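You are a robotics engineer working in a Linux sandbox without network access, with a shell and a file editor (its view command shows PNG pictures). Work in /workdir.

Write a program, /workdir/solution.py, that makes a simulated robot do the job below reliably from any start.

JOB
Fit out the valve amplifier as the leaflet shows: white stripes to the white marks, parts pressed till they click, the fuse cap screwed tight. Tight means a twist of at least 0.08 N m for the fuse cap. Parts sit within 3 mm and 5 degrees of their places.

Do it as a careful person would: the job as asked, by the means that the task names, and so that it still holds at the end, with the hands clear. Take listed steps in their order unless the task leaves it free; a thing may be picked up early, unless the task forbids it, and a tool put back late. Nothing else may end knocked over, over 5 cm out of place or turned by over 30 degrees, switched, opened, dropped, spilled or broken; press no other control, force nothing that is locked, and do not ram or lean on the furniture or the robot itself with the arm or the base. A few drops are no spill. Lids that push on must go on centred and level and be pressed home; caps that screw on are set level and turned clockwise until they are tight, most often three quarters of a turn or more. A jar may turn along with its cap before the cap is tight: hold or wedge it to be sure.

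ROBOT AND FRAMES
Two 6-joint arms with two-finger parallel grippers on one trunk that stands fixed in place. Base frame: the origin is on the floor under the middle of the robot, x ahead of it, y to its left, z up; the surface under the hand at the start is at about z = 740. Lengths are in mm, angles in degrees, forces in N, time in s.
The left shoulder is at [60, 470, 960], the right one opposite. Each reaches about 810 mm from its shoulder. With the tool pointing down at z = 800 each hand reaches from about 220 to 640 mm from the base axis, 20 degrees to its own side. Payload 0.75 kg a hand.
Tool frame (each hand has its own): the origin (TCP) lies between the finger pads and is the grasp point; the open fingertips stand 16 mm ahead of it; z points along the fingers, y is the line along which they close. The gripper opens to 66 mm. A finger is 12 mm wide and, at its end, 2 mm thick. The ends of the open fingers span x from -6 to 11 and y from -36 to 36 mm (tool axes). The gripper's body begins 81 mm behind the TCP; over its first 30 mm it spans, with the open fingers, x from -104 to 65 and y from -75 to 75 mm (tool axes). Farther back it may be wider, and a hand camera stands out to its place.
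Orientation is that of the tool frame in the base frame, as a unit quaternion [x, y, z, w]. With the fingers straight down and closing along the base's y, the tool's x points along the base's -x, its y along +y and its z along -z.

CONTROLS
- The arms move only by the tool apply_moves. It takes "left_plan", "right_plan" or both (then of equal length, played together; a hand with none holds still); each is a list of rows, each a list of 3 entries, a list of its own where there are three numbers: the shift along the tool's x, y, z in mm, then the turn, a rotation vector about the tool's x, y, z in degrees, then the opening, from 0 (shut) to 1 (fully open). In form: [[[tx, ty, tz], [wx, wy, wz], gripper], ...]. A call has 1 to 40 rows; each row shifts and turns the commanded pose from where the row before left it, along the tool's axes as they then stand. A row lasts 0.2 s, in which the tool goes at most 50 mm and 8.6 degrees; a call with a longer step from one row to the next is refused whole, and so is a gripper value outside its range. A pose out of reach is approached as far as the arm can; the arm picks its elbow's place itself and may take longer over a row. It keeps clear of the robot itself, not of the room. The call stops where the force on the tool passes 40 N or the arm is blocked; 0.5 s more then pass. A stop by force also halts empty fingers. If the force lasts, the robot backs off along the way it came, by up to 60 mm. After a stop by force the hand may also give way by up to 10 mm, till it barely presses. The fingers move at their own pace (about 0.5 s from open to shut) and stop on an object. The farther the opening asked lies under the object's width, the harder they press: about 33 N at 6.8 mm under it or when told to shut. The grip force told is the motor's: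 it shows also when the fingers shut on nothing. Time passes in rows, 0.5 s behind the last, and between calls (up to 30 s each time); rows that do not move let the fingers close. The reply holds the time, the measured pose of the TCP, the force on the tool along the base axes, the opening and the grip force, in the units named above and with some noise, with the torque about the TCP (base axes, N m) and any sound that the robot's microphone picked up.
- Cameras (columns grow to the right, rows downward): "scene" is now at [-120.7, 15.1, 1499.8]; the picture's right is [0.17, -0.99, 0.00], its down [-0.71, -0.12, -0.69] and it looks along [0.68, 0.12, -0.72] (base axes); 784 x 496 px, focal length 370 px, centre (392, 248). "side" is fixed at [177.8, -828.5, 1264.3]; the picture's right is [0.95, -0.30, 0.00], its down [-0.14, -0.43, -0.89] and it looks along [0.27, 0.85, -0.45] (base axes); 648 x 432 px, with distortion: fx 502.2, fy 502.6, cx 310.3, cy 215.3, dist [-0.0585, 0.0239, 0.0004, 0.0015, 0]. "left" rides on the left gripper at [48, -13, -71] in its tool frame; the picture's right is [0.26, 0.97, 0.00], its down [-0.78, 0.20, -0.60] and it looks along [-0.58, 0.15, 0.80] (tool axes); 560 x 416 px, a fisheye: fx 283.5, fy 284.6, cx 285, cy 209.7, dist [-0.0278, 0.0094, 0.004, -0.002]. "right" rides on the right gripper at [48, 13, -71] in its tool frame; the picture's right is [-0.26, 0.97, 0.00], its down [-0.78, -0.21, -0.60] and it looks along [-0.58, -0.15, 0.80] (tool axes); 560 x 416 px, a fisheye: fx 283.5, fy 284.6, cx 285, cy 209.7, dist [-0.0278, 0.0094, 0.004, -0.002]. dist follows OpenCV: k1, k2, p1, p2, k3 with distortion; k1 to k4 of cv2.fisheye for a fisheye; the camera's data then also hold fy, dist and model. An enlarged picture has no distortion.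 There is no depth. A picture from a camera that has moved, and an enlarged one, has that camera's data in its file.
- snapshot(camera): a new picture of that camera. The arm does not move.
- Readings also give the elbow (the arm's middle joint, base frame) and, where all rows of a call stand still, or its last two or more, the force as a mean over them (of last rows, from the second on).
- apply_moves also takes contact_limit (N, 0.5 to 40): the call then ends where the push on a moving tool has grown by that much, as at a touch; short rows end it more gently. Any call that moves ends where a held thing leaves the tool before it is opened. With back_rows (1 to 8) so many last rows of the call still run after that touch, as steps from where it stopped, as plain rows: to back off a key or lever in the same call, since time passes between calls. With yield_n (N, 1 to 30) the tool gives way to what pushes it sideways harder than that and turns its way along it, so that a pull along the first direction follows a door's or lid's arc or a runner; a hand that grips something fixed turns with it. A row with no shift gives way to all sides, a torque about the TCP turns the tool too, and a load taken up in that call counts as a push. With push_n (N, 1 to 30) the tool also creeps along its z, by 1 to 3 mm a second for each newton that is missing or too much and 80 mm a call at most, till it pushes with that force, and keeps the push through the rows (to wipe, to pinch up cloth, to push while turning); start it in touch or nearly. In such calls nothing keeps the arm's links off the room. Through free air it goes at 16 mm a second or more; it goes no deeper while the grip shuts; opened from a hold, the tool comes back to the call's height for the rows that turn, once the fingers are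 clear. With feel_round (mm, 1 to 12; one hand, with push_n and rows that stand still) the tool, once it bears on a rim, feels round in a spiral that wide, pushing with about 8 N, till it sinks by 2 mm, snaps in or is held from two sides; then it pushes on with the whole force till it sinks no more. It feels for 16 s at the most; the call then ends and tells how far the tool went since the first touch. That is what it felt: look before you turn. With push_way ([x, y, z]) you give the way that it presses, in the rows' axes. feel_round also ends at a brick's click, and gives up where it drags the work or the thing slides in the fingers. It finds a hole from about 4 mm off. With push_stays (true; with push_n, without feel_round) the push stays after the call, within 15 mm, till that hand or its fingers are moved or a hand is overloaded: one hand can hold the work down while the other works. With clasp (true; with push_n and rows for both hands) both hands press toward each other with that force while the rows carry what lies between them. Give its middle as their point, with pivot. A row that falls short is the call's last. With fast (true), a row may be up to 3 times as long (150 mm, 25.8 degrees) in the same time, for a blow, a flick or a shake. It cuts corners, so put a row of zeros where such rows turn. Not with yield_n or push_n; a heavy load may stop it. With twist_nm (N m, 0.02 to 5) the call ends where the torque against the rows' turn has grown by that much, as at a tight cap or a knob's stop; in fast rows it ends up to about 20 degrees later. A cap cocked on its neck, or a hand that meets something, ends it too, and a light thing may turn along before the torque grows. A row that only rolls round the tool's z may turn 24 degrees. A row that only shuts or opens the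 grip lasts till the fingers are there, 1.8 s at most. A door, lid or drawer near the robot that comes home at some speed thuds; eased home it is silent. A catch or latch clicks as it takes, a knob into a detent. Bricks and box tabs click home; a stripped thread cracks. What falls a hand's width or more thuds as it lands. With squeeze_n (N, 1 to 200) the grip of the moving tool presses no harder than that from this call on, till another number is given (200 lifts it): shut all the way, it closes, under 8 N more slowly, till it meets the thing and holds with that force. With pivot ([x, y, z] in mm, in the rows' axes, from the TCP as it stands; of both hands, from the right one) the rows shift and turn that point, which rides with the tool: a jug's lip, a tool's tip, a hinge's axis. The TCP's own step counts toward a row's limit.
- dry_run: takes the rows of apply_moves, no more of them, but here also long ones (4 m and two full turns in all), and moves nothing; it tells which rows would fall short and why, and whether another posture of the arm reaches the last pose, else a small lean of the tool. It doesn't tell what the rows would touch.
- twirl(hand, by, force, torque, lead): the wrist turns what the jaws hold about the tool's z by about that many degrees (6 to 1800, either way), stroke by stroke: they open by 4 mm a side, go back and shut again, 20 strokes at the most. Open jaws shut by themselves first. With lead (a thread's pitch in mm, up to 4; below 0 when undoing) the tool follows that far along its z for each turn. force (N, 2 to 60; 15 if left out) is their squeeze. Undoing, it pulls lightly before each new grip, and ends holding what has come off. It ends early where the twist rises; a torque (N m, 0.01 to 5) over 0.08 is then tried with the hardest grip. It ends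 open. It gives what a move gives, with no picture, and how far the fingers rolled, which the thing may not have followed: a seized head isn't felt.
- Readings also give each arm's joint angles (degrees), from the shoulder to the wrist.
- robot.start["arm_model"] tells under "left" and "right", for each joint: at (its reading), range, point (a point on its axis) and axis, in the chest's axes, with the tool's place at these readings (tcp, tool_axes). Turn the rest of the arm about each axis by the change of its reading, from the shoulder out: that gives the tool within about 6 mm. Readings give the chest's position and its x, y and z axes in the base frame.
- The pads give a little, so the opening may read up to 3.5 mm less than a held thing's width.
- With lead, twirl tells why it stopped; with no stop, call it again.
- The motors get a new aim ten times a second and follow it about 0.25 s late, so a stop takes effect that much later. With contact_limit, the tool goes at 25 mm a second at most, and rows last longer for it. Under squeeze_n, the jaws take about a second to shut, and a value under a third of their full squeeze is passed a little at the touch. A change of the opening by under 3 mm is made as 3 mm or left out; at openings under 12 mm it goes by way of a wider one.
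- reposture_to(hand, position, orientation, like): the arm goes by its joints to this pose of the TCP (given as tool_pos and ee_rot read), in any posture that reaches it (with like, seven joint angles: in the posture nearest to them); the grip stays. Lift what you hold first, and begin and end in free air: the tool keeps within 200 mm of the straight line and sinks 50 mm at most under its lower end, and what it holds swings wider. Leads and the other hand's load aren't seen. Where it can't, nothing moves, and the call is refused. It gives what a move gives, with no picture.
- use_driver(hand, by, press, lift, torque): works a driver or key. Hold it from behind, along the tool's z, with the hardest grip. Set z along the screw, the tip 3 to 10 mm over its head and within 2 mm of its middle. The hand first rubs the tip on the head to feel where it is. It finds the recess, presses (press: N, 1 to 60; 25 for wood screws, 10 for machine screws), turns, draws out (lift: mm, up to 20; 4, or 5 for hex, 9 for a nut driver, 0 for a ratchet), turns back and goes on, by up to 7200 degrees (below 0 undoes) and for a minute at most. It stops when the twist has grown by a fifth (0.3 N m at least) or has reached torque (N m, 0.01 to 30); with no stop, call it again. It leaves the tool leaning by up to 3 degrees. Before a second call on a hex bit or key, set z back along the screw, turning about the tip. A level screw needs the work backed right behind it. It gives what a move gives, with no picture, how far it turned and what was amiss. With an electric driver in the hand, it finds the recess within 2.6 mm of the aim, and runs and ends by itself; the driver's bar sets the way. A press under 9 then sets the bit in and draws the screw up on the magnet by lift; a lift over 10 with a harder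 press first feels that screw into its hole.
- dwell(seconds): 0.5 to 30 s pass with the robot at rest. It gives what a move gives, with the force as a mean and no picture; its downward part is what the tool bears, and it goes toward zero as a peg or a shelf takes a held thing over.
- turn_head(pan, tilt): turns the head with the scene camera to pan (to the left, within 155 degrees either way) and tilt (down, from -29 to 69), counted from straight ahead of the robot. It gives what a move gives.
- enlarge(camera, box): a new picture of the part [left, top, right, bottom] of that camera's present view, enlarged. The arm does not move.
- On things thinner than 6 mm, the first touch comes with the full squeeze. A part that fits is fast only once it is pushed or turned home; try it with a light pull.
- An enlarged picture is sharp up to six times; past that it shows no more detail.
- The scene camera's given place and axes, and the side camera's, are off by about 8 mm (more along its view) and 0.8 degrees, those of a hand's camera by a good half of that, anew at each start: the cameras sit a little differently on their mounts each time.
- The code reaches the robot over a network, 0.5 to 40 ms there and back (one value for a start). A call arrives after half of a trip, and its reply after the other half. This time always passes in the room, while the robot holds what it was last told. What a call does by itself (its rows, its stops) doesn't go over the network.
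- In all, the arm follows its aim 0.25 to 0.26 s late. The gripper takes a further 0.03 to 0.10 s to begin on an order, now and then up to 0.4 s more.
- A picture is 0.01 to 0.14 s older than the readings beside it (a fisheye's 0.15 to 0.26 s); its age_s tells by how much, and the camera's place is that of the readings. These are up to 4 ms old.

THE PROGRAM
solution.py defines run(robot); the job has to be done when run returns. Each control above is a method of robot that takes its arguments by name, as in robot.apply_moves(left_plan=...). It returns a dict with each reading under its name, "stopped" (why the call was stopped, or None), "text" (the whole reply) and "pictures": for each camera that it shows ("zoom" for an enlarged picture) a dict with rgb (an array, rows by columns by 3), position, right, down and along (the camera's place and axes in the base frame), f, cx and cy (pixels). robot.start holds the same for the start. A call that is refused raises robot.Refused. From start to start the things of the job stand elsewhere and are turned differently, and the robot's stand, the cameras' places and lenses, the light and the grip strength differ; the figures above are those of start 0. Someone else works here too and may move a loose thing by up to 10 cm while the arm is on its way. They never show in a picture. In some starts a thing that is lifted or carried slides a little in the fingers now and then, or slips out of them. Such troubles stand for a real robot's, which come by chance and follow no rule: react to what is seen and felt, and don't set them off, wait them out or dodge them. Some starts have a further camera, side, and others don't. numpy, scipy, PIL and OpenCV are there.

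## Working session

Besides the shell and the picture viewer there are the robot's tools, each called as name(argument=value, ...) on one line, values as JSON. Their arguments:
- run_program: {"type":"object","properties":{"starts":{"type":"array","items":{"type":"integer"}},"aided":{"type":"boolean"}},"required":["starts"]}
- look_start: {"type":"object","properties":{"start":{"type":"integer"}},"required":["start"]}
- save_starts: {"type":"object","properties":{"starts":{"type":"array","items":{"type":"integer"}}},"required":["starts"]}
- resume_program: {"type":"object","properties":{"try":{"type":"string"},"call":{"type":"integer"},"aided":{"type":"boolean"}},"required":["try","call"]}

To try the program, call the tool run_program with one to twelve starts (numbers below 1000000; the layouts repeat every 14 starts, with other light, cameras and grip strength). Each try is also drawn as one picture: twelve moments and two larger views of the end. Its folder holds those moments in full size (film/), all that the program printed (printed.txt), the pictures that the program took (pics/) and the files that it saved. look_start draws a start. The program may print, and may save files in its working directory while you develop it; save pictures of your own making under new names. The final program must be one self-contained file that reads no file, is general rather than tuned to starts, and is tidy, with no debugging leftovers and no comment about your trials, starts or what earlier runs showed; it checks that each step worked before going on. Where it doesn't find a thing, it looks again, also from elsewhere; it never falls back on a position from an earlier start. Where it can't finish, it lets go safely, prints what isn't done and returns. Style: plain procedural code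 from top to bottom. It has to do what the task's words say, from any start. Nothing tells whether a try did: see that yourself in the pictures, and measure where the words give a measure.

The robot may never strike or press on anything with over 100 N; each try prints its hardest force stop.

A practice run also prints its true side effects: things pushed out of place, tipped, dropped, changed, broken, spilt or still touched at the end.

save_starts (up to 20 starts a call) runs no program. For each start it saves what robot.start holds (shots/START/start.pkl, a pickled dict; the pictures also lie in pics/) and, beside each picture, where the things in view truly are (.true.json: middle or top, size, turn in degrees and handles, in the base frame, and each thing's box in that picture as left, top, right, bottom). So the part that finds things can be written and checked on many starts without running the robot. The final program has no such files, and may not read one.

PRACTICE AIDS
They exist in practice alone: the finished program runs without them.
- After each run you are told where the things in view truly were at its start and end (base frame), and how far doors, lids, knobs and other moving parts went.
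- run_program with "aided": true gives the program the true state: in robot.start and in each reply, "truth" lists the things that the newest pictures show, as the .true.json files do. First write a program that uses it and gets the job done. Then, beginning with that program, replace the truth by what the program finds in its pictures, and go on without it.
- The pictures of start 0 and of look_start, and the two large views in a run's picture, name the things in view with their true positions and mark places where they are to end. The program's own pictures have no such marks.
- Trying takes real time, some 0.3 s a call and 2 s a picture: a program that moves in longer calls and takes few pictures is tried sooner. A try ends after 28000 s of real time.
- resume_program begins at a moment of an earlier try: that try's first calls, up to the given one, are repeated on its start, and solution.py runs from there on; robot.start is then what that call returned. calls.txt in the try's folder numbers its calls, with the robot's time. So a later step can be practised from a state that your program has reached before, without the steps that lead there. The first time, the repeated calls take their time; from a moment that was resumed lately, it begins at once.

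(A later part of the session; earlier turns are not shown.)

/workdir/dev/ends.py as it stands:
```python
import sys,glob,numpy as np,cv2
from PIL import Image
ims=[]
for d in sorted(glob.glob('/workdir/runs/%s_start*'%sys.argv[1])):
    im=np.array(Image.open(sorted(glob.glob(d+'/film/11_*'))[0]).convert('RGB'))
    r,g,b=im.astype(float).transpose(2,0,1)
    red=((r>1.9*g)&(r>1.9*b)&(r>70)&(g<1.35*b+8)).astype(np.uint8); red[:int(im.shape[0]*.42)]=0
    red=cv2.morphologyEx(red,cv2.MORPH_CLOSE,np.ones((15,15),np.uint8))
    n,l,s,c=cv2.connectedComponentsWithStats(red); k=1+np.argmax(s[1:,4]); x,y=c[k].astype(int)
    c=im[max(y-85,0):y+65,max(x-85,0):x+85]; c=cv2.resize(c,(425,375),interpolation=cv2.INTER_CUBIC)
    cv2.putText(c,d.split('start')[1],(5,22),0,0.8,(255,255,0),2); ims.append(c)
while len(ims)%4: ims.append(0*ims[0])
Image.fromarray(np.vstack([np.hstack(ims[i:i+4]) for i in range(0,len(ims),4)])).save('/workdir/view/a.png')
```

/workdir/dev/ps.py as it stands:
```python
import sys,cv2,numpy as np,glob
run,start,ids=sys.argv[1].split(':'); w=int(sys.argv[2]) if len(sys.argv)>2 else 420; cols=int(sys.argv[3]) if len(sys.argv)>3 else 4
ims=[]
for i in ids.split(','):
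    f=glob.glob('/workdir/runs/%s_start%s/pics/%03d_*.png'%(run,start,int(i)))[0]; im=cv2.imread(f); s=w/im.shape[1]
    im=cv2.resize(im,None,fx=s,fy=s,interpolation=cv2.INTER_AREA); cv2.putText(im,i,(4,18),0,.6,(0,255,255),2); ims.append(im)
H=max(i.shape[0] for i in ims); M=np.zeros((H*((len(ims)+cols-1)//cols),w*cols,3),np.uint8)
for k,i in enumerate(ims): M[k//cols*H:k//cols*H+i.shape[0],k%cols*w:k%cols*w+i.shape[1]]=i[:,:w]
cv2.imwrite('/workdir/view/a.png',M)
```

run_program(starts=[346,347,348,349,350,351,352,353,354,355])

```text
start 346: the program ran to its end; ended at 1416 s after 819 calls; force stops 0; side effects: none; picture: runs/053_start346/film.png
truly, at the start (base frame, mm): amplifier chassis middle [528.0, 93.0, 789.0], turned -2.0 degrees; fuse middle [560.0, -168.0, 764.0], turned -89.0 degrees; transformer cover middle [599.0, -306.0, 776.0], turned 87.0 degrees; large valve middle [549.0, 415.0, 767.0], turned -104.0 degrees; large valve middle [745.0, 379.0, 764.0], turned -67.0 degrees; brown-based valve middle [585.0, 255.0, 766.0], turned -129.0 degrees; small valve middle [545.0, 369.0, 758.0], turned -54.0 degrees; small valve middle [719.0, 322.0, 762.0], turned -82.0 degrees; valve screen middle [339.0, 278.0, 758.0], turned -63.0 degrees; valve screen middle [354.0, 383.0, 758.0], turned 114.0 degrees; capacitor middle [614.0, -179.0, 763.0], turned -91.0 degrees; capacitor middle [672.0, -343.0, 763.0], turned -168.0 degrees; grey knob middle [507.0, -192.0, 757.0], turned 41.0 degrees; black knob middle [450.0, -304.0, 757.0], turned 36.0 degrees; grey knob middle [345.0, -365.0, 749.0], turned -108.0 degrees; fuse cap middle [641.0, -240.0, 760.0], turned 169.0 degrees
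truly, at the end (base frame, mm): amplifier chassis middle [397.0, 39.0, 789.0], turned -1.0 degrees; fuse middle [516.0, 99.0, 804.0], turned -119.0 degrees; transformer cover middle [293.0, 93.0, 816.0], turned 179.0 degrees; large valve middle [357.0, 27.0, 848.0], turned 0.0 degrees; large valve middle [437.0, 26.0, 848.0], turned -1.0 degrees; brown-based valve middle [368.0, 99.0, 838.0], turned 0.0 degrees; small valve middle [292.0, 22.0, 824.0], turned -1.0 degrees; small valve middle [502.0, 19.0, 824.0], turned -1.0 degrees; valve screen middle [502.0, 19.0, 826.0], turned 119.0 degrees; valve screen middle [292.0, 22.0, 826.0], turned 119.0 degrees; capacitor middle [471.0, 100.0, 818.0], turned -131.0 degrees; capacitor middle [423.0, 100.0, 818.0], turned 33.0 degrees; grey knob middle [321.0, -30.0, 800.0], turned -1.0 degrees; black knob middle [396.0, -31.0, 800.0], turned -1.0 degrees; grey knob middle [471.0, -32.0, 800.0], turned 0.0 degrees; fuse cap middle [516.0, 99.0, 813.0], turned 146.0 degrees
The amplifier is fitted out.

start 347: the program ran to its end; ended at 1406 s after 829 calls; force stops 1, the hardest at 40 N; side effects: none; picture: runs/053_start347/film.png
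truly, at the start (base frame, mm): amplifier chassis middle [553.0, 47.0, 789.0], turned -88.0 degrees; fuse middle [570.0, -187.0, 764.0], turned -93.0 degrees; transformer cover middle [542.0, -354.0, 776.0], turned -151.0 degrees; large valve middle [585.0, 456.0, 767.0], turned 121.0 degrees; large valve middle [702.0, 277.0, 768.0], turned 33.0 degrees; brown-based valve middle [599.0, 328.0, 763.0], turned 152.0 degrees; small valve middle [553.0, 341.0, 758.0], turned 94.0 degrees; small valve middle [751.0, 375.0, 750.0], turned 47.0 degrees; valve screen middle [366.0, 334.0, 758.0], turned 93.0 degrees; valve screen middle [308.0, 222.0, 758.0], turned 162.0 degrees; capacitor middle [659.0, -264.0, 763.0], turned 122.0 degrees; capacitor middle [674.0, -356.0, 763.0], turned -174.0 degrees; grey knob middle [363.0, -106.0, 749.0], turned -82.0 degrees; black knob middle [465.0, -261.0, 757.0], turned -113.0 degrees; grey knob middle [327.0, -264.0, 749.0], turned 101.0 degrees; fuse cap middle [583.0, -153.0, 760.0], turned -83.0 degrees
truly, at the end (base frame, mm): amplifier chassis middle [342.0, 45.0, 789.0], turned -91.0 degrees; fuse middle [402.0, -73.0, 804.0], turned 176.0 degrees; transformer cover middle [395.0, 149.0, 816.0], turned 89.0 degrees; large valve middle [330.0, 85.0, 848.0], turned -91.0 degrees; large valve middle [329.0, 5.0, 848.0], turned -91.0 degrees; brown-based valve middle [402.0, 74.0, 838.0], turned -91.0 degrees; small valve middle [325.0, 150.0, 824.0], turned -91.0 degrees; small valve middle [322.0, -60.0, 824.0], turned -90.0 degrees; valve screen middle [322.0, -60.0, 826.0], turned -91.0 degrees; valve screen middle [325.0, 150.0, 826.0], turned 135.0 degrees; capacitor middle [402.0, -28.0, 818.0], turned -49.0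 degrees; capacitor middle [403.0, 19.0, 818.0], turned -165.0 degrees; grey knob middle [273.0, 121.0, 800.0], turned -91.0 degrees; black knob middle [272.0, 46.0, 800.0], turned -91.0 degrees; grey knob middle [271.0, -29.0, 800.0], turned -91.0 degrees; fuse cap middle [402.0, -74.0, 813.0], turned -170.0 degrees
Trouble: a move was stopped (stopped in row 1 (left hand): the force on the tool passed its limit at 40 N (the readings are from after the stop); the commanded pose is now the measured one).
The amplifier is fitted out.

start 348: the program ran to its end; ended at 1487 s after 828 calls; force stops 0; side effects: none; picture: runs/053_start348/film.png
truly, at the start (base frame, mm): amplifier chassis middle [545.0, 50.0, 789.0], turned -89.0 degrees; fuse middle [570.0, -176.0, 764.0], turned -90.0 degrees; transformer cover middle [574.0, -362.0, 776.0], turned -87.0 degrees; large valve middle [523.0, 281.0, 768.0], turned -152.0 degrees; large valve middle [707.0, 364.0, 768.0], turned 81.0 degrees; brown-based valve middle [602.0, 344.0, 763.0], turned -166.0 degrees; small valve middle [566.0, 336.0, 758.0], turned -133.0 degrees; small valve middle [643.0, 223.0, 750.0], turned -88.0 degrees; valve screen middle [450.0, 496.0, 765.0], turned -104.0 degrees; valve screen middle [448.0, 445.0, 765.0], turned 48.0 degrees; capacitor middle [623.0, -191.0, 763.0], turned 117.0 degrees; capacitor middle [703.0, -195.0, 763.0], turned 152.0 degrees; grey knob middle [311.0, -122.0, 749.0], turned 67.0 degrees; black knob middle [451.0, -289.0, 757.0], turned -94.0 degrees; grey knob middle [460.0, -371.0, 757.0], turned 129.0 degrees; fuse cap middle [624.0, -300.0, 760.0], turned -14.0 degrees
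truly, at the end (base frame, mm): amplifier chassis middle [343.0, 51.0, 789.0], turned -91.0 degrees; fuse middle [403.0, -68.0, 804.0], turned 179.0 degrees; transformer cover middle [396.0, 154.0, 816.0], turned 89.0 degrees; large valve middle [331.0, 91.0, 848.0], turned -90.0 degrees; large valve middle [330.0, 11.0, 848.0], turned -91.0 degrees; brown-based valve middle [403.0, 80.0, 838.0], turned -90.0 degrees; small valve middle [326.0, 156.0, 824.0], turned -90.0 degrees; small valve middle [324.0, -54.0, 824.0], turned -91.0 degrees; valve screen middle [324.0, -54.0, 826.0], turned -76.0 degrees; valve screen middle [326.0, 156.0, 826.0], turned -167.0 degrees; capacitor middle [404.0, 25.0, 818.0], turned 170.0 degrees; capacitor middle [404.0, -23.0, 818.0], turned -161.0 degrees; grey knob middle [272.0, -23.0, 800.0], turned -90.0 degrees; black knob middle [273.0, 52.0, 800.0], turned -91.0 degrees; grey knob middle [274.0, 127.0, 800.0], turned -91.0 degrees; fuse cap middle [403.0, -68.0, 813.0], turned -74.0 degrees
The amplifier is fitted out.

start 349: the program ran to its end; ended at 1418 s after 826 calls; force stops 0; side effects: none; picture: runs/053_start349/film.png
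truly, at the start (base frame, mm): amplifier chassis middle [541.0, 63.0, 789.0], turned 169.0 degrees; fuse middle [567.0, -198.0, 764.0], turned -92.0 degrees; transformer cover middle [559.0, -380.0, 776.0], turned -87.0 degrees; large valve middle [535.0, 383.0, 767.0], turned -5.0 degrees; large valve middle [579.0, 512.0, 768.0], turned 64.0 degrees; brown-based valve middle [588.0, 392.0, 762.0], turned -145.0 degrees; small valve middle [686.0, 171.0, 750.0], turned -89.0 degrees; small valve middle [731.0, 294.0, 750.0], turned -178.0 degrees; valve screen middle [460.0, 408.0, 766.0], turned -40.0 degrees; valve screen middle [349.0, 424.0, 758.0], turned -51.0 degrees; capacitor middle [611.0, -176.0, 763.0], turned -46.0 degrees; capacitor middle [598.0, -251.0, 763.0], turned -107.0 degrees; grey knob middle [367.0, -223.0, 749.0], turned -87.0 degrees; black knob middle [459.0, -329.0, 757.0], turned 129.0 degrees; grey knob middle [348.0, -330.0, 749.0], turned 166.0 degrees; fuse cap middle [544.0, -266.0, 760.0], turned 131.0 degrees
truly, at the end (base frame, mm): amplifier chassis middle [394.0, 29.0, 789.0], turned -180.0 degrees; fuse middle [276.0, -33.0, 804.0], turned 148.0 degrees; transformer cover middle [498.0, -22.0, 816.0], turned 0.0 degrees; large valve middle [354.0, 41.0, 848.0], turned -180.0 degrees; large valve middle [434.0, 41.0, 848.0], turned 180.0 degrees; brown-based valve middle [424.0, -31.0, 838.0], turned -179.0 degrees; small valve middle [289.0, 47.0, 824.0], turned -179.0 degrees; valve screen middle [499.0, 48.0, 826.0], turned 18.0 degrees; valve screen middle [289.0, 47.0, 826.0], turned 73.0 degrees; capacitor middle [321.0, -33.0, 818.0], turned -140.0 degrees; capacitor middle [368.0, -33.0, 818.0], turned -71.0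 degrees; grey knob middle [468.0, 100.0, 800.0], turned 180.0 degrees; black knob middle [393.0, 99.0, 800.0], turned 179.0 degrees; grey knob middle [318.0, 99.0, 800.0], turned 180.0 degrees; fuse cap middle [276.0, -33.0, 813.0], turned -61.0 degrees; purple plug middle [452.0, 564.0, 747.0], turned -90.0 degrees
The amplifier is fitted out.

start 350: the program ran to its end; ended at 27 s after 25 calls; force stops 0; side effects: none; picture: runs/053_start350/film.png
truly, at the start (base frame, mm): amplifier chassis middle [620.0, 65.0, 789.0], turned 91.0 degrees; fuse middle [555.0, -180.0, 764.0], turned -90.0 degrees; transformer cover middle [598.0, -350.0, 776.0], turned 171.0 degrees; large valve middle [577.0, 293.0, 767.0], turned 38.0 degrees; large valve middle [684.0, 298.0, 767.0], turned -158.0 degrees; brown-based valve middle [708.0, 477.0, 765.0], turned 171.0 degrees; small valve middle [571.0, 358.0, 758.0], turned -146.0 degrees; small valve middle [594.0, 449.0, 758.0], turned -35.0 degrees; valve screen middle [468.0, 372.0, 766.0], turned -107.0 degrees; valve screen middle [319.0, 301.0, 758.0], turned -102.0 degrees; capacitor middle [523.0, -269.0, 763.0], turned -98.0 degrees; capacitor middle [571.0, -231.0, 763.0], turned -79.0 degrees; grey knob middle [311.0, -138.0, 749.0], turned -17.0 degrees; black knob middle [318.0, -238.0, 749.0], turned 93.0 degrees; grey knob middle [436.0, -377.0, 757.0], turned -26.0 degrees; fuse cap middle [654.0, -225.0, 760.0], turned -150.0 degrees
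truly, at the end (base frame, mm): amplifier chassis middle [620.0, 65.0, 789.0], turned 91.0 degrees; fuse middle [555.0, -180.0, 764.0], turned -90.0 degrees; transformer cover middle [598.0, -350.0, 776.0], turned 171.0 degrees; large valve middle [577.0, 293.0, 767.0], turned 38.0 degrees; large valve middle [684.0, 298.0, 767.0], turned -158.0 degrees; brown-based valve middle [708.0, 477.0, 765.0], turned 171.0 degrees; small valve middle [571.0, 358.0, 758.0], turned -146.0 degrees; small valve middle [594.0, 449.0, 758.0], turned -35.0 degrees; valve screen middle [468.0, 372.0, 766.0], turned -107.0 degrees; valve screen middle [319.0, 301.0, 758.0], turned -102.0 degrees; capacitor middle [523.0, -269.0, 763.0], turned -98.0 degrees; capacitor middle [571.0, -231.0, 763.0], turned -79.0 degrees; grey knob middle [311.0, -138.0, 749.0], turned -17.0 degrees; black knob middle [318.0, -238.0, 749.0], turned 93.0 degrees; grey knob middle [436.0, -377.0, 757.0], turned -26.0 degrees; fuse cap middle [654.0, -225.0, 760.0], turned -150.0 degrees
Trouble: the chassis is not in view.
Trouble: the chassis is not in view.
Trouble: the chassis is not in view.
Trouble: the chassis is not in view.
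Giving up: the chassis and its trays are not to be seen.
Not done: the transformer cover is not fitted; the fuse is not fitted; the fuse cap is not fitted; the fuse cap is not screwed tight; the capacitor is not fitted; the capacitor is not fitted; the small valve is not fitted; the small valve is not fitted; the brown-based valve is not fitted; the screen is not fitted; the screen is not fitted; the large valve is not fitted; the large valve is not fitted; the black knob is not fitted; the grey knob is not fitted; the grey knob is not fitted.

start 351: the program ran to its end; ended at 1446 s after 853 calls; force stops 1, the hardest at 40 N; side effects: none; picture: runs/053_start351/film.png
truly, at the start (base frame, mm): amplifier chassis middle [602.0, 58.0, 789.0], turned -95.0 degrees; fuse middle [558.0, -207.0, 764.0], turned -91.0 degrees; transformer cover middle [554.0, -362.0, 776.0], turned -91.0 degrees; large valve middle [628.0, 436.0, 767.0], turned -137.0 degrees; large valve middle [532.0, 294.0, 767.0], turned -9.0 degrees; brown-based valve middle [787.0, 455.0, 755.0], turned 177.0 degrees; small valve middle [759.0, 403.0, 750.0], turned -116.0 degrees; small valve middle [557.0, 374.0, 758.0], turned -11.0 degrees; valve screen middle [446.0, 413.0, 766.0], turned 100.0 degrees; valve screen middle [331.0, 275.0, 758.0], turned 68.0 degrees; capacitor middle [602.0, -184.0, 763.0], turned -39.0 degrees; capacitor middle [676.0, -284.0, 763.0], turned -106.0 degrees; grey knob middle [426.0, -109.0, 749.0], turned -131.0 degrees; black knob middle [508.0, -283.0, 757.0], turned 77.0 degrees; grey knob middle [471.0, -338.0, 757.0], turned 39.0 degrees; fuse cap middle [645.0, -382.0, 760.0], turned -104.0 degrees
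truly, at the end (base frame, mm): amplifier chassis middle [344.0, 24.0, 789.0], turned -91.0 degrees; fuse middle [404.0, -95.0, 804.0], turned 119.0 degrees; transformer cover middle [397.0, 128.0, 816.0], turned 89.0 degrees; large valve middle [331.0, -16.0, 848.0], turned -91.0 degrees; large valve middle [333.0, 64.0, 848.0], turned -91.0 degrees; brown-based valve middle [404.0, 53.0, 838.0], turned -91.0 degrees; small valve middle [324.0, -81.0, 824.0], turned -91.0 degrees; small valve middle [328.0, 129.0, 824.0], turned -90.0 degrees; valve screen middle [324.0, -81.0, 826.0], turned -32.0 degrees; valve screen middle [328.0, 129.0, 826.0], turned -146.0 degrees; capacitor middle [405.0, -2.0, 818.0], turned -17.0 degrees; capacitor middle [404.0, -50.0, 818.0], turned -110.0 degrees; grey knob middle [272.0, -50.0, 800.0], turned -91.0 degrees; black knob middle [274.0, 25.0, 800.0], turned -91.0 degrees; grey knob middle [275.0, 100.0, 800.0], turned -92.0 degrees; fuse cap middle [403.0, -95.0, 813.0], turned -62.0 degrees
Trouble: a move was stopped (stopped in row 1 (left hand): the force on the tool passed its limit at 40 N (the readings are from after the stop); the commanded pose is now the measured one).
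The amplifier is fitted out.

start 352: the program ran to its end; ended at 1400 s after 827 calls; force stops 1, the hardest at 40 N; side effects: none; picture: runs/053_start352/film.png
truly, at the start (base frame, mm): amplifier chassis middle [524.0, 44.0, 789.0], turned -168.0 degrees; fuse middle [555.0, -180.0, 764.0], turned -90.0 degrees; transformer cover middle [609.0, -327.0, 776.0], turned -83.0 degrees; large valve middle [568.0, 254.0, 768.0], turned -27.0 degrees; large valve middle [647.0, 421.0, 767.0], turned -114.0 degrees; brown-based valve middle [713.0, 403.0, 765.0], turned 122.0 degrees; small valve middle [685.0, 319.0, 758.0], turned 158.0 degrees; small valve middle [543.0, 397.0, 758.0], turned -172.0 degrees; valve screen middle [367.0, 306.0, 758.0], turned -165.0 degrees; valve screen middle [456.0, 365.0, 766.0], turned -80.0 degrees; capacitor middle [680.0, -209.0, 763.0], turned -175.0 degrees; capacitor middle [633.0, -242.0, 763.0], turned 124.0 degrees; grey knob middle [422.0, -145.0, 757.0], turned 15.0 degrees; black knob middle [496.0, -254.0, 757.0], turned -153.0 degrees; grey knob middle [281.0, -265.0, 749.0], turned 11.0 degrees; fuse cap middle [520.0, -337.0, 760.0], turned 5.0 degrees
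truly, at the end (base frame, mm): amplifier chassis middle [400.0, 28.0, 789.0], turned 179.0 degrees; fuse middle [281.0, -32.0, 804.0], turned 119.0 degrees; transformer cover middle [502.0, -27.0, 816.0], turned -1.0 degrees; large valve middle [441.0, 39.0, 848.0], turned 179.0 degrees; large valve middle [361.0, 40.0, 848.0], turned 179.0 degrees; brown-based valve middle [429.0, -33.0, 838.0], turned 179.0 degrees; small valve middle [296.0, 48.0, 824.0], turned 179.0 degrees; small valve middle [506.0, 44.0, 824.0], turned 178.0 degrees; valve screen middle [296.0, 48.0, 826.0], turned 77.0 degrees; valve screen middle [506.0, 44.0, 826.0], turned 59.0 degrees; capacitor middle [326.0, -33.0, 818.0], turned -140.0 degrees; capacitor middle [374.0, -34.0, 818.0], turned 130.0 degrees; grey knob middle [327.0, 99.0, 800.0], turned 178.0 degrees; black knob middle [402.0, 98.0, 800.0], turned 178.0 degrees; grey knob middle [477.0, 96.0, 800.0], turned 178.0 degrees; fuse cap middle [281.0, -32.0, 813.0], turned -173.0 degrees
Trouble: a move was stopped (stopped in row 1 (left hand): the force on the tool passed its limit at 40 N (the readings are from after the stop); the commanded pose is now the measured one).
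Trouble: the grasp on the large valve missed.
The amplifier is fitted out.

start 353: the program ran to its end; ended at 1481 s after 855 calls; force stops 0; side effects: none; picture: runs/053_start353/film.png
truly, at the start (base frame, mm): amplifier chassis middle [557.0, 57.0, 789.0], turned -91.0 degrees; fuse middle [557.0, -194.0, 764.0], turned -88.0 degrees; transformer cover middle [562.0, -348.0, 776.0], turned -88.0 degrees; large valve middle [555.0, 368.0, 767.0], turned -55.0 degrees; large valve middle [615.0, 282.0, 768.0], turned 19.0 degrees; brown-based valve middle [645.0, 452.0, 796.0], turned 150.0 degrees; small valve middle [695.0, 221.0, 756.0], turned -133.0 degrees; small valve middle [537.0, 223.0, 750.0], turned -85.0 degrees; valve screen middle [429.0, 379.0, 765.0], turned -146.0 degrees; valve screen middle [441.0, 441.0, 766.0], turned 52.0 degrees; capacitor middle [687.0, -227.0, 763.0], turned 88.0 degrees; capacitor middle [650.0, -168.0, 763.0], turned -128.0 degrees; grey knob middle [491.0, -164.0, 757.0], turned -149.0 degrees; black knob middle [303.0, -303.0, 749.0], turned 89.0 degrees; grey knob middle [465.0, -388.0, 757.0], turned -145.0 degrees; fuse cap middle [624.0, -339.0, 760.0], turned 180.0 degrees
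truly, at the end (base frame, mm): amplifier chassis middle [339.0, 36.0, 789.0], turned -90.0 degrees; fuse middle [401.0, -82.0, 804.0], turned -178.0 degrees; transformer cover middle [391.0, 141.0, 816.0], turned 90.0 degrees; large valve middle [327.0, 76.0, 848.0], turned -90.0 degrees; large valve middle [327.0, -4.0, 848.0], turned -90.0 degrees; brown-based valve middle [399.0, 66.0, 838.0], turned -90.0 degrees; small valve middle [322.0, -69.0, 824.0], turned -90.0 degrees; small valve middle [320.0, 141.0, 824.0], turned -90.0 degrees; valve screen middle [320.0, 141.0, 826.0], turned 165.0 degrees; valve screen middle [322.0, -69.0, 826.0], turned -108.0 degrees; capacitor middle [401.0, 11.0, 818.0], turned -139.0 degrees; capacitor middle [401.0, -37.0, 818.0], turned -68.0 degrees; grey knob middle [269.0, -40.0, 800.0], turned -89.0 degrees; black knob middle [269.0, 35.0, 800.0], turned -90.0 degrees; grey knob middle [268.0, 110.0, 800.0], turned -91.0 degrees; fuse cap middle [402.0, -82.0, 813.0], turned 152.0 degrees
The amplifier is fitted out.

start 354: the program ran to its end; ended at 1541 s after 890 calls; force stops 0; side effects: none; picture: runs/053_start354/film.png
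truly, at the start (base frame, mm): amplifier chassis middle [576.0, 23.0, 789.0], turned 175.0 degrees; fuse middle [555.0, -180.0, 764.0], turned -90.0 degrees; transformer cover middle [553.0, -358.0, 776.0], turned -111.0 degrees; large valve middle [528.0, 251.0, 768.0], turned -61.0 degrees; large valve middle [709.0, 436.0, 767.0], turned -4.0 degrees; brown-based valve middle [579.0, 148.0, 755.0], turned -113.0 degrees; small valve middle [601.0, 384.0, 758.0], turned 31.0 degrees; small valve middle [584.0, 459.0, 758.0], turned 29.0 degrees; valve screen middle [453.0, 453.0, 766.0], turned 2.0 degrees; valve screen middle [467.0, 320.0, 786.0], turned -89.0 degrees; capacitor middle [656.0, -195.0, 763.0], turned -131.0 degrees; capacitor middle [700.0, -320.0, 763.0], turned -179.0 degrees; grey knob middle [428.0, -182.0, 757.0], turned 54.0 degrees; black knob middle [469.0, -292.0, 757.0], turned 149.0 degrees; grey knob middle [314.0, -237.0, 749.0], turned 107.0 degrees; fuse cap middle [627.0, -335.0, 760.0], turned 68.0 degrees
truly, at the end (base frame, mm): amplifier chassis middle [410.0, 24.0, 789.0], turned 177.0 degrees; fuse middle [290.0, -32.0, 804.0], turned 118.0 degrees; transformer cover middle [512.0, -33.0, 816.0], turned -3.0 degrees; large valve middle [451.0, 34.0, 848.0], turned 178.0 degrees; large valve middle [371.0, 38.0, 848.0], turned 178.0 degrees; brown-based valve middle [437.0, -37.0, 838.0], turned 178.0 degrees; small valve middle [516.0, 37.0, 824.0], turned 176.0 degrees; small valve middle [306.0, 47.0, 824.0], turned 177.0 degrees; valve screen middle [516.0, 37.0, 826.0], turned -49.0 degrees; valve screen middle [306.0, 47.0, 826.0], turned 24.0 degrees; capacitor middle [334.0, -34.0, 818.0], turned -43.0 degrees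; capacitor middle [382.0, -37.0, 818.0], turned -144.0 degrees; grey knob middle [488.0, 91.0, 800.0], turned 177.0 degrees; black knob middle [413.0, 94.0, 800.0], turned 177.0 degrees; grey knob middle [338.0, 98.0, 800.0], turned 177.0 degrees; fuse cap middle [289.0, -32.0, 813.0], turned -172.0 degrees
The amplifier is fitted out.

start 355: the program ran to its end; ended at 1409 s after 822 calls; force stops 0; side effects: none; picture: runs/053_start355/film.png
truly, at the start (base frame, mm): amplifier chassis middle [535.0, 50.0, 789.0], turned -153.0 degrees; fuse middle [555.0, -180.0, 764.0], turned -90.0 degrees; transformer cover middle [555.0, -335.0, 776.0], turned -90.0 degrees; large valve middle [589.0, 402.0, 767.0], turned 37.0 degrees; large valve middle [700.0, 305.0, 767.0], turned -163.0 degrees; brown-based valve middle [646.0, 433.0, 762.0], turned -98.0 degrees; small valve middle [543.0, 295.0, 758.0], turned -110.0 degrees; small valve middle [770.0, 436.0, 750.0], turned 142.0 degrees; valve screen middle [336.0, 280.0, 758.0], turned 42.0 degrees; valve screen middle [454.0, 387.0, 766.0], turned -65.0 degrees; capacitor middle [605.0, -231.0, 763.0], turned -144.0 degrees; capacitor middle [665.0, -381.0, 763.0], turned 155.0 degrees; grey knob middle [377.0, -173.0, 749.0], turned 120.0 degrees; black knob middle [480.0, -291.0, 757.0], turned -37.0 degrees; grey knob middle [483.0, -358.0, 757.0], turned -125.0 degrees; fuse cap middle [612.0, -166.0, 760.0], turned -44.0 degrees
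truly, at the end (base frame, mm): amplifier chassis middle [418.0, 26.0, 789.0], turned -168.0 degrees; fuse middle [315.0, -59.0, 804.0], turned 102.0 degrees; transformer cover middle [530.0, -5.0, 816.0], turned 12.0 degrees; large valve middle [455.0, 46.0, 848.0], turned -169.0 degrees; large valve middle [376.0, 29.0, 848.0], turned -168.0 degrees; brown-based valve middle [459.0, -27.0, 838.0], turned -167.0 degrees; small valve middle [517.0, 65.0, 824.0], turned -168.0 degrees; small valve middle [311.0, 22.0, 824.0], turned -167.0 degrees; valve screen middle [311.0, 22.0, 826.0], turned 95.0 degrees; valve screen middle [517.0, 65.0, 826.0], turned -35.0 degrees; capacitor middle [406.0, -39.0, 818.0], turned -38.0 degrees; capacitor middle [359.0, -49.0, 818.0], turned -98.0 degrees; grey knob middle [330.0, 79.0, 800.0], turned -169.0 degrees; black knob middle [404.0, 94.0, 800.0], turned -169.0 degrees; grey knob middle [477.0, 110.0, 800.0], turned -169.0 degrees; fuse cap middle [315.0, -59.0, 813.0], turned -150.0 degrees
The amplifier is fitted out.
```

```bash
cd /workdir; ls runs/053_start350/pics/*.png | xargs -n1 basename | tr '\n' ' '; python dev/ends.py 053; cp view/a.png view/ends053.png; ids=$(ls runs/053_start350/pics/*.png | xargs -n1 basename | awk -F_ '$1>0{print $1+0}' | head -6 | paste -sd,); python dev/ps.py 053:350:$ids 620 3
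```

```text
000_left.png 000_right.png 000_scene.png 000_side.png 006_scene.png 007_zoom.png 008_zoom.png 011_scene.png 012_zoom.png 013_zoom.png 017_scene.png 018_zoom.png 019_zoom.png 023_scene.png 024_zoom.png 025_zoom.png 
```

View /workdir/view/a.png

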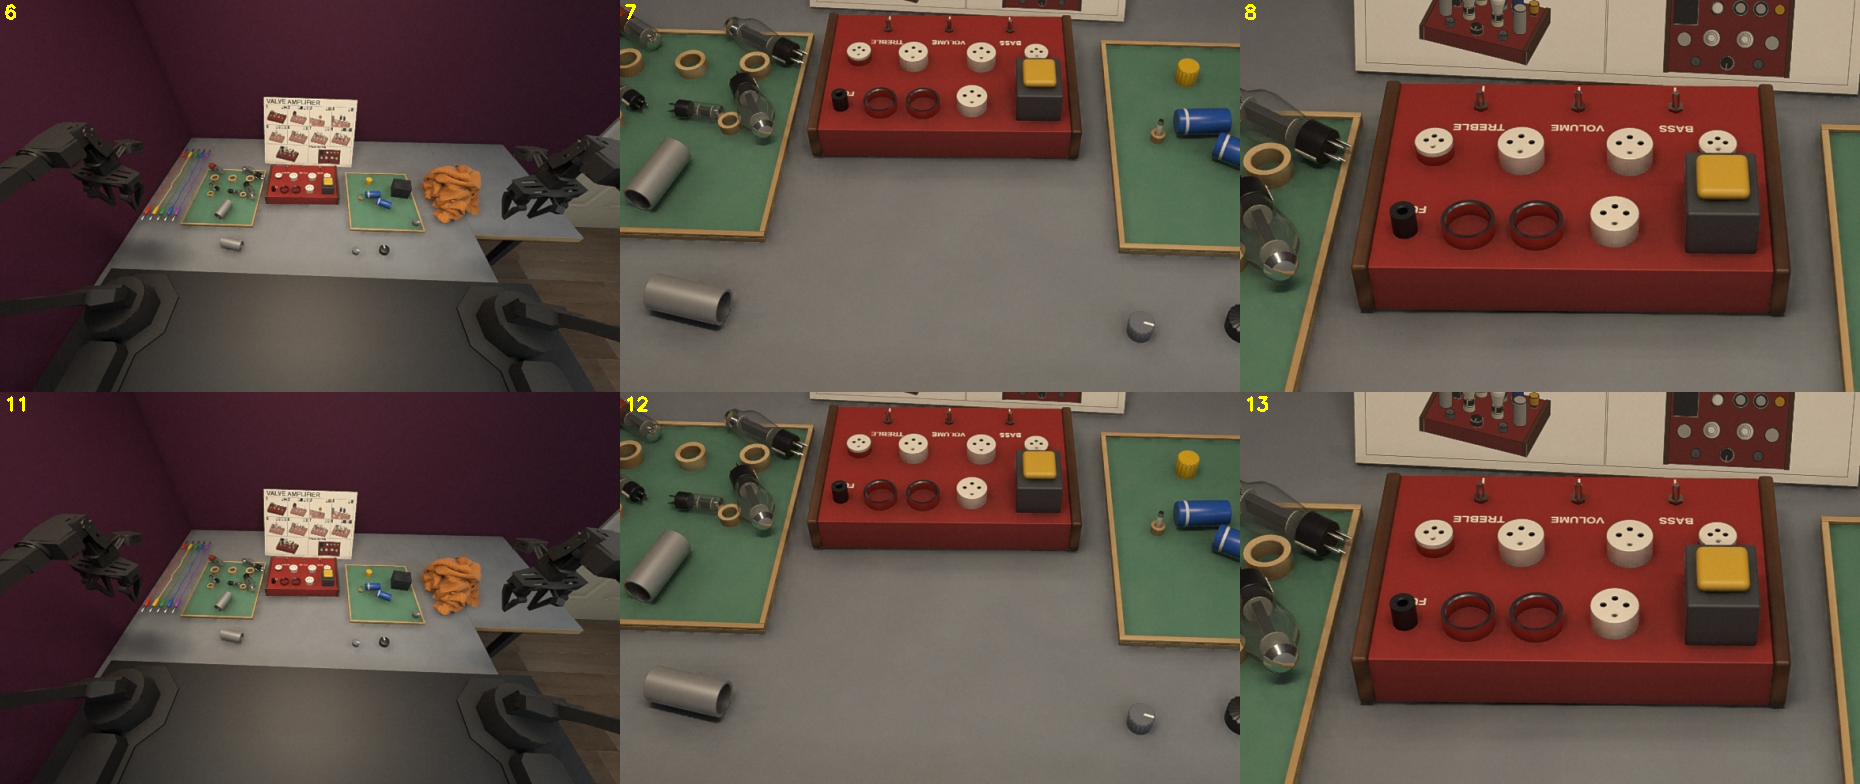

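View /workdir/view/ends053.png

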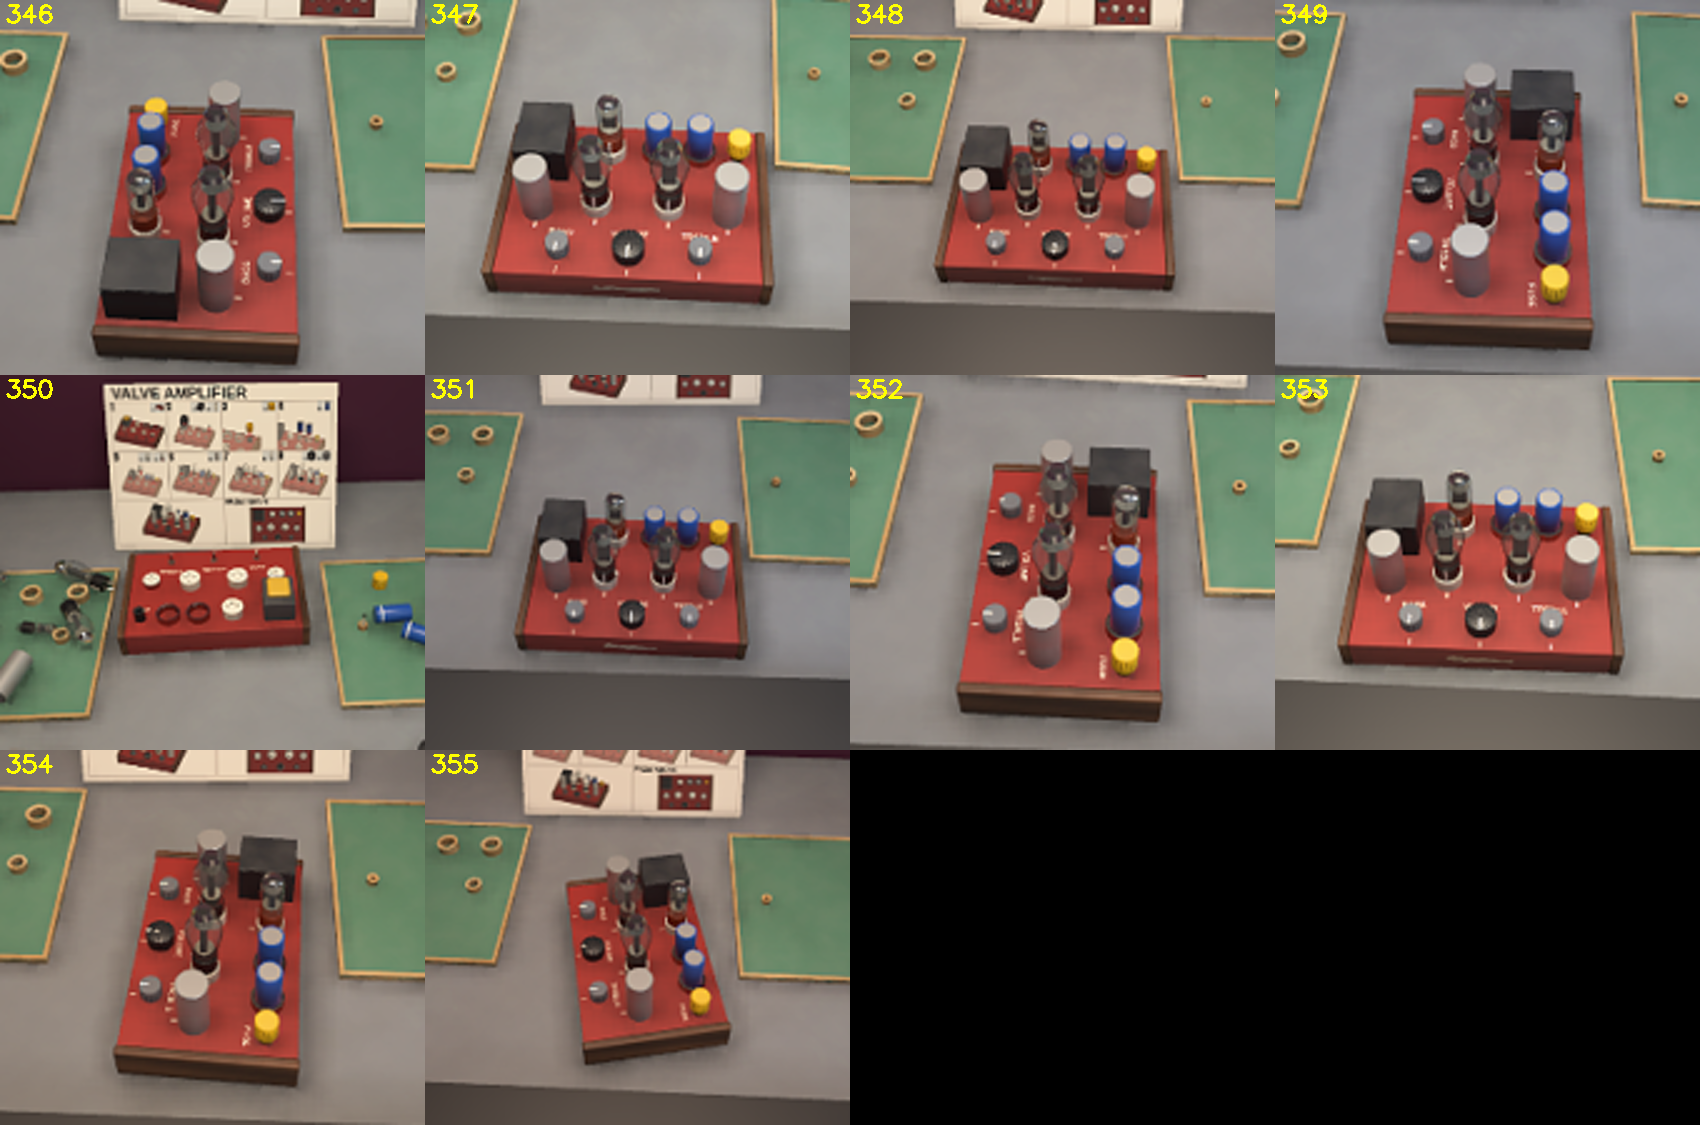

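```bash
cd /workdir; cmp solution.py /tmp/final_b.py && echo same; grep -n "def find_chassis" -A75 src/65_start.py; cat dev/off.py; ls runs/053_start350/pics | head -40
```

```text
same
53:def find_chassis():
54-    """Find the chassis anywhere on the table with the scene camera."""
55-    deck = red_deck(look("scene", np.array([(x, y, DECK) for x in (230, 760) for y in (-170, 280)])))
56-    view, found = look("scene", ball(deck[:3, 3] + 20 * X, 210)[[0, 1, 3, 4]]), []
57-    for T in (shift(farther) @ deck @ rz(turn) for farther in (3, 18, 33, 48) for turn in (0, 180)):
58-        view.covers = view.robot + placed(T, bodies(world.fitted))
59-        found.append(fit([view], chassis_outline, T, freedom(T, (10, 10, 0), (0, 0, 2)), 4, 2))
60-    best = max(found, key=lambda f: f.support)
61-    if best.score < 0.3:
62-        raise Trouble("the chassis is not in view")
63-    world.chassis = best.pose
64-    return view
65-
66-
67-def check_chassis():
68-    """Look where the chassis is now; tell by how much it has moved."""
69-    before = world.chassis
70-    found = fit([chassis_view("scene", before)], chassis_outline, before, freedom(before, (6, 6, 0), (0, 0, 2)), 4)
71-    world.chassis = found.pose
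72-    if found.score < 0.4:
73-        park(*HANDS)
74-        find_chassis()
75-    return way_to_go(before, world.chassis)
76-
77-
78-def aimed(hand, point, tilt, roll, side):
79-    """The tool's pose at a point, leaning away from the shoulder."""
80-    return shift(*point) @ rz(heading(point - SHOULDER[hand])) @ ry(-tilt) @ rx(side) @ DOWN @ rz(roll)
81-
82-
83-def calibrate():
84-    """Find the joints' offsets and the cameras' places and colour casts from views of the fingers and the chassis."""
85-    state.gains, greys = dict.fromkeys(("scene", *HANDS), 1), {}
86-    first = camera_sighting(find_chassis(), chassis_outline, world.chassis, 8, 0.7, 4)
87-    state.first_chassis, state.sightings, state.calibration = world.chassis, [], np.zeros(29)
88-    for hand in HANDS:
89-        for opening in (30, OPENING):
90-            edges = finger_edges(grip(hand, opening))
91-            view = look(hand, carry(tool(hand), [(10, -48, 16), (10, 48, 16), (-20, 0, -20), (22, 0, 16)]))
92-            view.covers = []
93-            state.sightings.append((hand, None, camera_sighting(view, lambda eye: edges, tool(hand), 4.5, 0.4, 8)))
94-            solve_calibration()
95-        for tilt, roll, side, far in ((25, 0, 0, 170), (25, 130, 0, 190), (50, 20, 25, 190), (15, -130, 0, 190),
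96-                                      (40, -30, -30, 150)):
97-            T = aimed(hand, world.chassis[:3, 3] - [30, SIDE[hand] * 30, 0], tilt, roll, side) @ shift(-25, 0, -far)
98-            inward = unit(SHOULDER[hand] - T[:3, 3]) * [1, 1, 0]
99-            postures = posture(hand, np.array([shift(*inward * d) @ T for d in range(0, 300, 10)]))
100-            for q in postures[postures[:, 4] > 10][:1]:
101-                follow({hand: paced(hand, [joints(hand), q])}, 2)
102-                view = chassis_view(hand, world.chassis)
103-                seen = camera_sighting(view, chassis_outline, world.chassis, 8, 2.5, 6)
104-                if seen.score > 0.45:
105-                    state.sightings.append((hand, arms[hand].motors, seen))
106-                    greys.setdefault(hand, []).append(table_colour(view, view.camera @ inv(seen.camera)))
107-                misfits = solve_calibration()
108-        follow({hand: paced(hand, [joints(hand), HOME[hand]])})
109-    view = chassis_view("scene", world.chassis)
110-    seen = camera_sighting(view, chassis_outline, world.chassis, 8, 0.7, 4)
111-    if seen.score < 0.4 or way_to_go(inv(first.camera), inv(seen.camera)) > 5 or len(misfits) < 11:
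112-        raise Trouble("the chassis did not stay in view")
113-    state.head, greys["scene"] = world.chassis @ seen.camera, [table_colour(view, view.camera @ inv(seen.camera))]
114-    state.gains = {camera: TABLE_GREY / np.median(colours_seen, 0) for camera, colours_seen in greys.items()}
115-
116-
117-def wanted_kinds():
118-    kinds = [job.kind for job in JOBS if job not in world.fitted]
119-    for arm in arms.values():
120-        if arm.load:
121-            kinds.remove(arm.load.kind)
122-    return kinds
123-
124-
125-def survey():
126-    """Look the whole table over for the trays, the leaflet and the parts that are still to be fitted.
127-    The part that has just been measured closely keeps that pose."""
128-    park(*HANDS)
import sys; sys.path.insert(0,'/workdir')
import glob as _g
for _f in sorted(_g.glob('/workdir/src/*.py'))+['/workdir/dev/wrap.py']: exec(compile(open(_f).read(),_f,'exec'))
import glob, json
from PIL import Image
DEV.out=sys.stdout; print=builtins.print; fit=_fit; find_parts=_find_parts
def getview(run,i):
    D=undump('%s/v/%03d.pkl'%(rundir(run),i)); v=view_of(dict(rgb=cv2.imdecode(D['png'],1),f=D['f'],cx=D['centre'][0]+.5,cy=D['centre'][1]+.5),D['camera']); v.covers=D['covers']; v.D=D; return v
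def rundir(r): return r if '/' in r else glob.glob('/workdir/runs/%s_start%s'%tuple(r.split(':')))[0]
def sheet(ims,out='/workdir/view/a.png',cols=3,w=None):
    if w: ims=[cv2.resize(i,(w,int(i.shape[0]*w/i.shape[1])),interpolation=cv2.INTER_AREA) for i in ims]
    H=max(i.shape[0] for i in ims);W=max(i.shape[1] for i in ims);cols=min(cols,len(ims))
    M=np.zeros((H*((len(ims)+cols-1)//cols),W*cols,3),np.uint8)
    for k,i in enumerate(ims): M[(k//cols)*H:(k//cols)*H+i.shape[0],(k%cols)*W:(k%cols)*W+i.shape[1]]=i
    Image.fromarray(M).save(out)
import re
_gains={}
def gains_of(run):
    """white balance for runs that were recorded without one"""
    if run not in _gains:
        f=rundir(run)+'/gains.pkl'
        if os.path.exists(f): _gains[run]=pickle.load(open(f,'rb'))
        elif int(rundir(run).split('/')[-1][:3])>31: _gains[run]=dict(scene=1,left=1,right=1)
        else:
            G={}
            for i in range(3,18):
                v=getview(run,i); p='%s/v/%03d_camera_sighting.pkl'%(rundir(run),i)
                if v.D['by']=='chassis_view': G.setdefault(v.D['cam'],[]).append(table_colour(v,undump(p)['pose'] if os.path.exists(p) else v.camera@inv(camera_sighting(v,chassis_outline,v.D['chassis'],8,2.5,6).camera)))
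            _gains[run]={c:100/np.median(g,0) for c,g in G.items()}; pickle.dump(_gains[run],open(f,'wb'))
    return _gains[run]
def bview(run,i):
    D=undump('%s/v/%03d.pkl'%(rundir(run),i)); v=view_of(dict(rgb=np.float32(cv2.imdecode(D['png'],1)*gains_of(run)[D['cam']]),f=D['f'],cx=D['centre'][0]+.5,cy=D['centre'][1]+.5),D['camera']); v.covers=D['covers']; v.D=D; return v
def views_by(run,by):
    return [int(f[-7:-4]) for f in sorted(glob.glob(rundir(run)+'/v/[0-9][0-9][0-9].pkl')) if undump(f)['by']==by]
state.reading={'time':0}
RUNS=['031:43','031:46','031:47','031:49','031:50','031:53','031:54','024:28','024:30','024:31','024:34','024:37','024:38']
000_left.json
000_left.png
000_right.json
000_right.png
000_scene.json
000_scene.png
000_side.json
000_side.png
006_scene.json
006_scene.png
007_zoom.json
007_zoom.png
008_zoom.json
008_zoom.png
011_scene.json
011_scene.png
012_zoom.json
012_zoom.png
013_zoom.json
013_zoom.png
017_scene.json
017_scene.png
018_zoom.json
018_zoom.png
019_zoom.json
019_zoom.png
023_scene.json
023_scene.png
024_zoom.json
024_zoom.png
025_zoom.json
025_zoom.png
```

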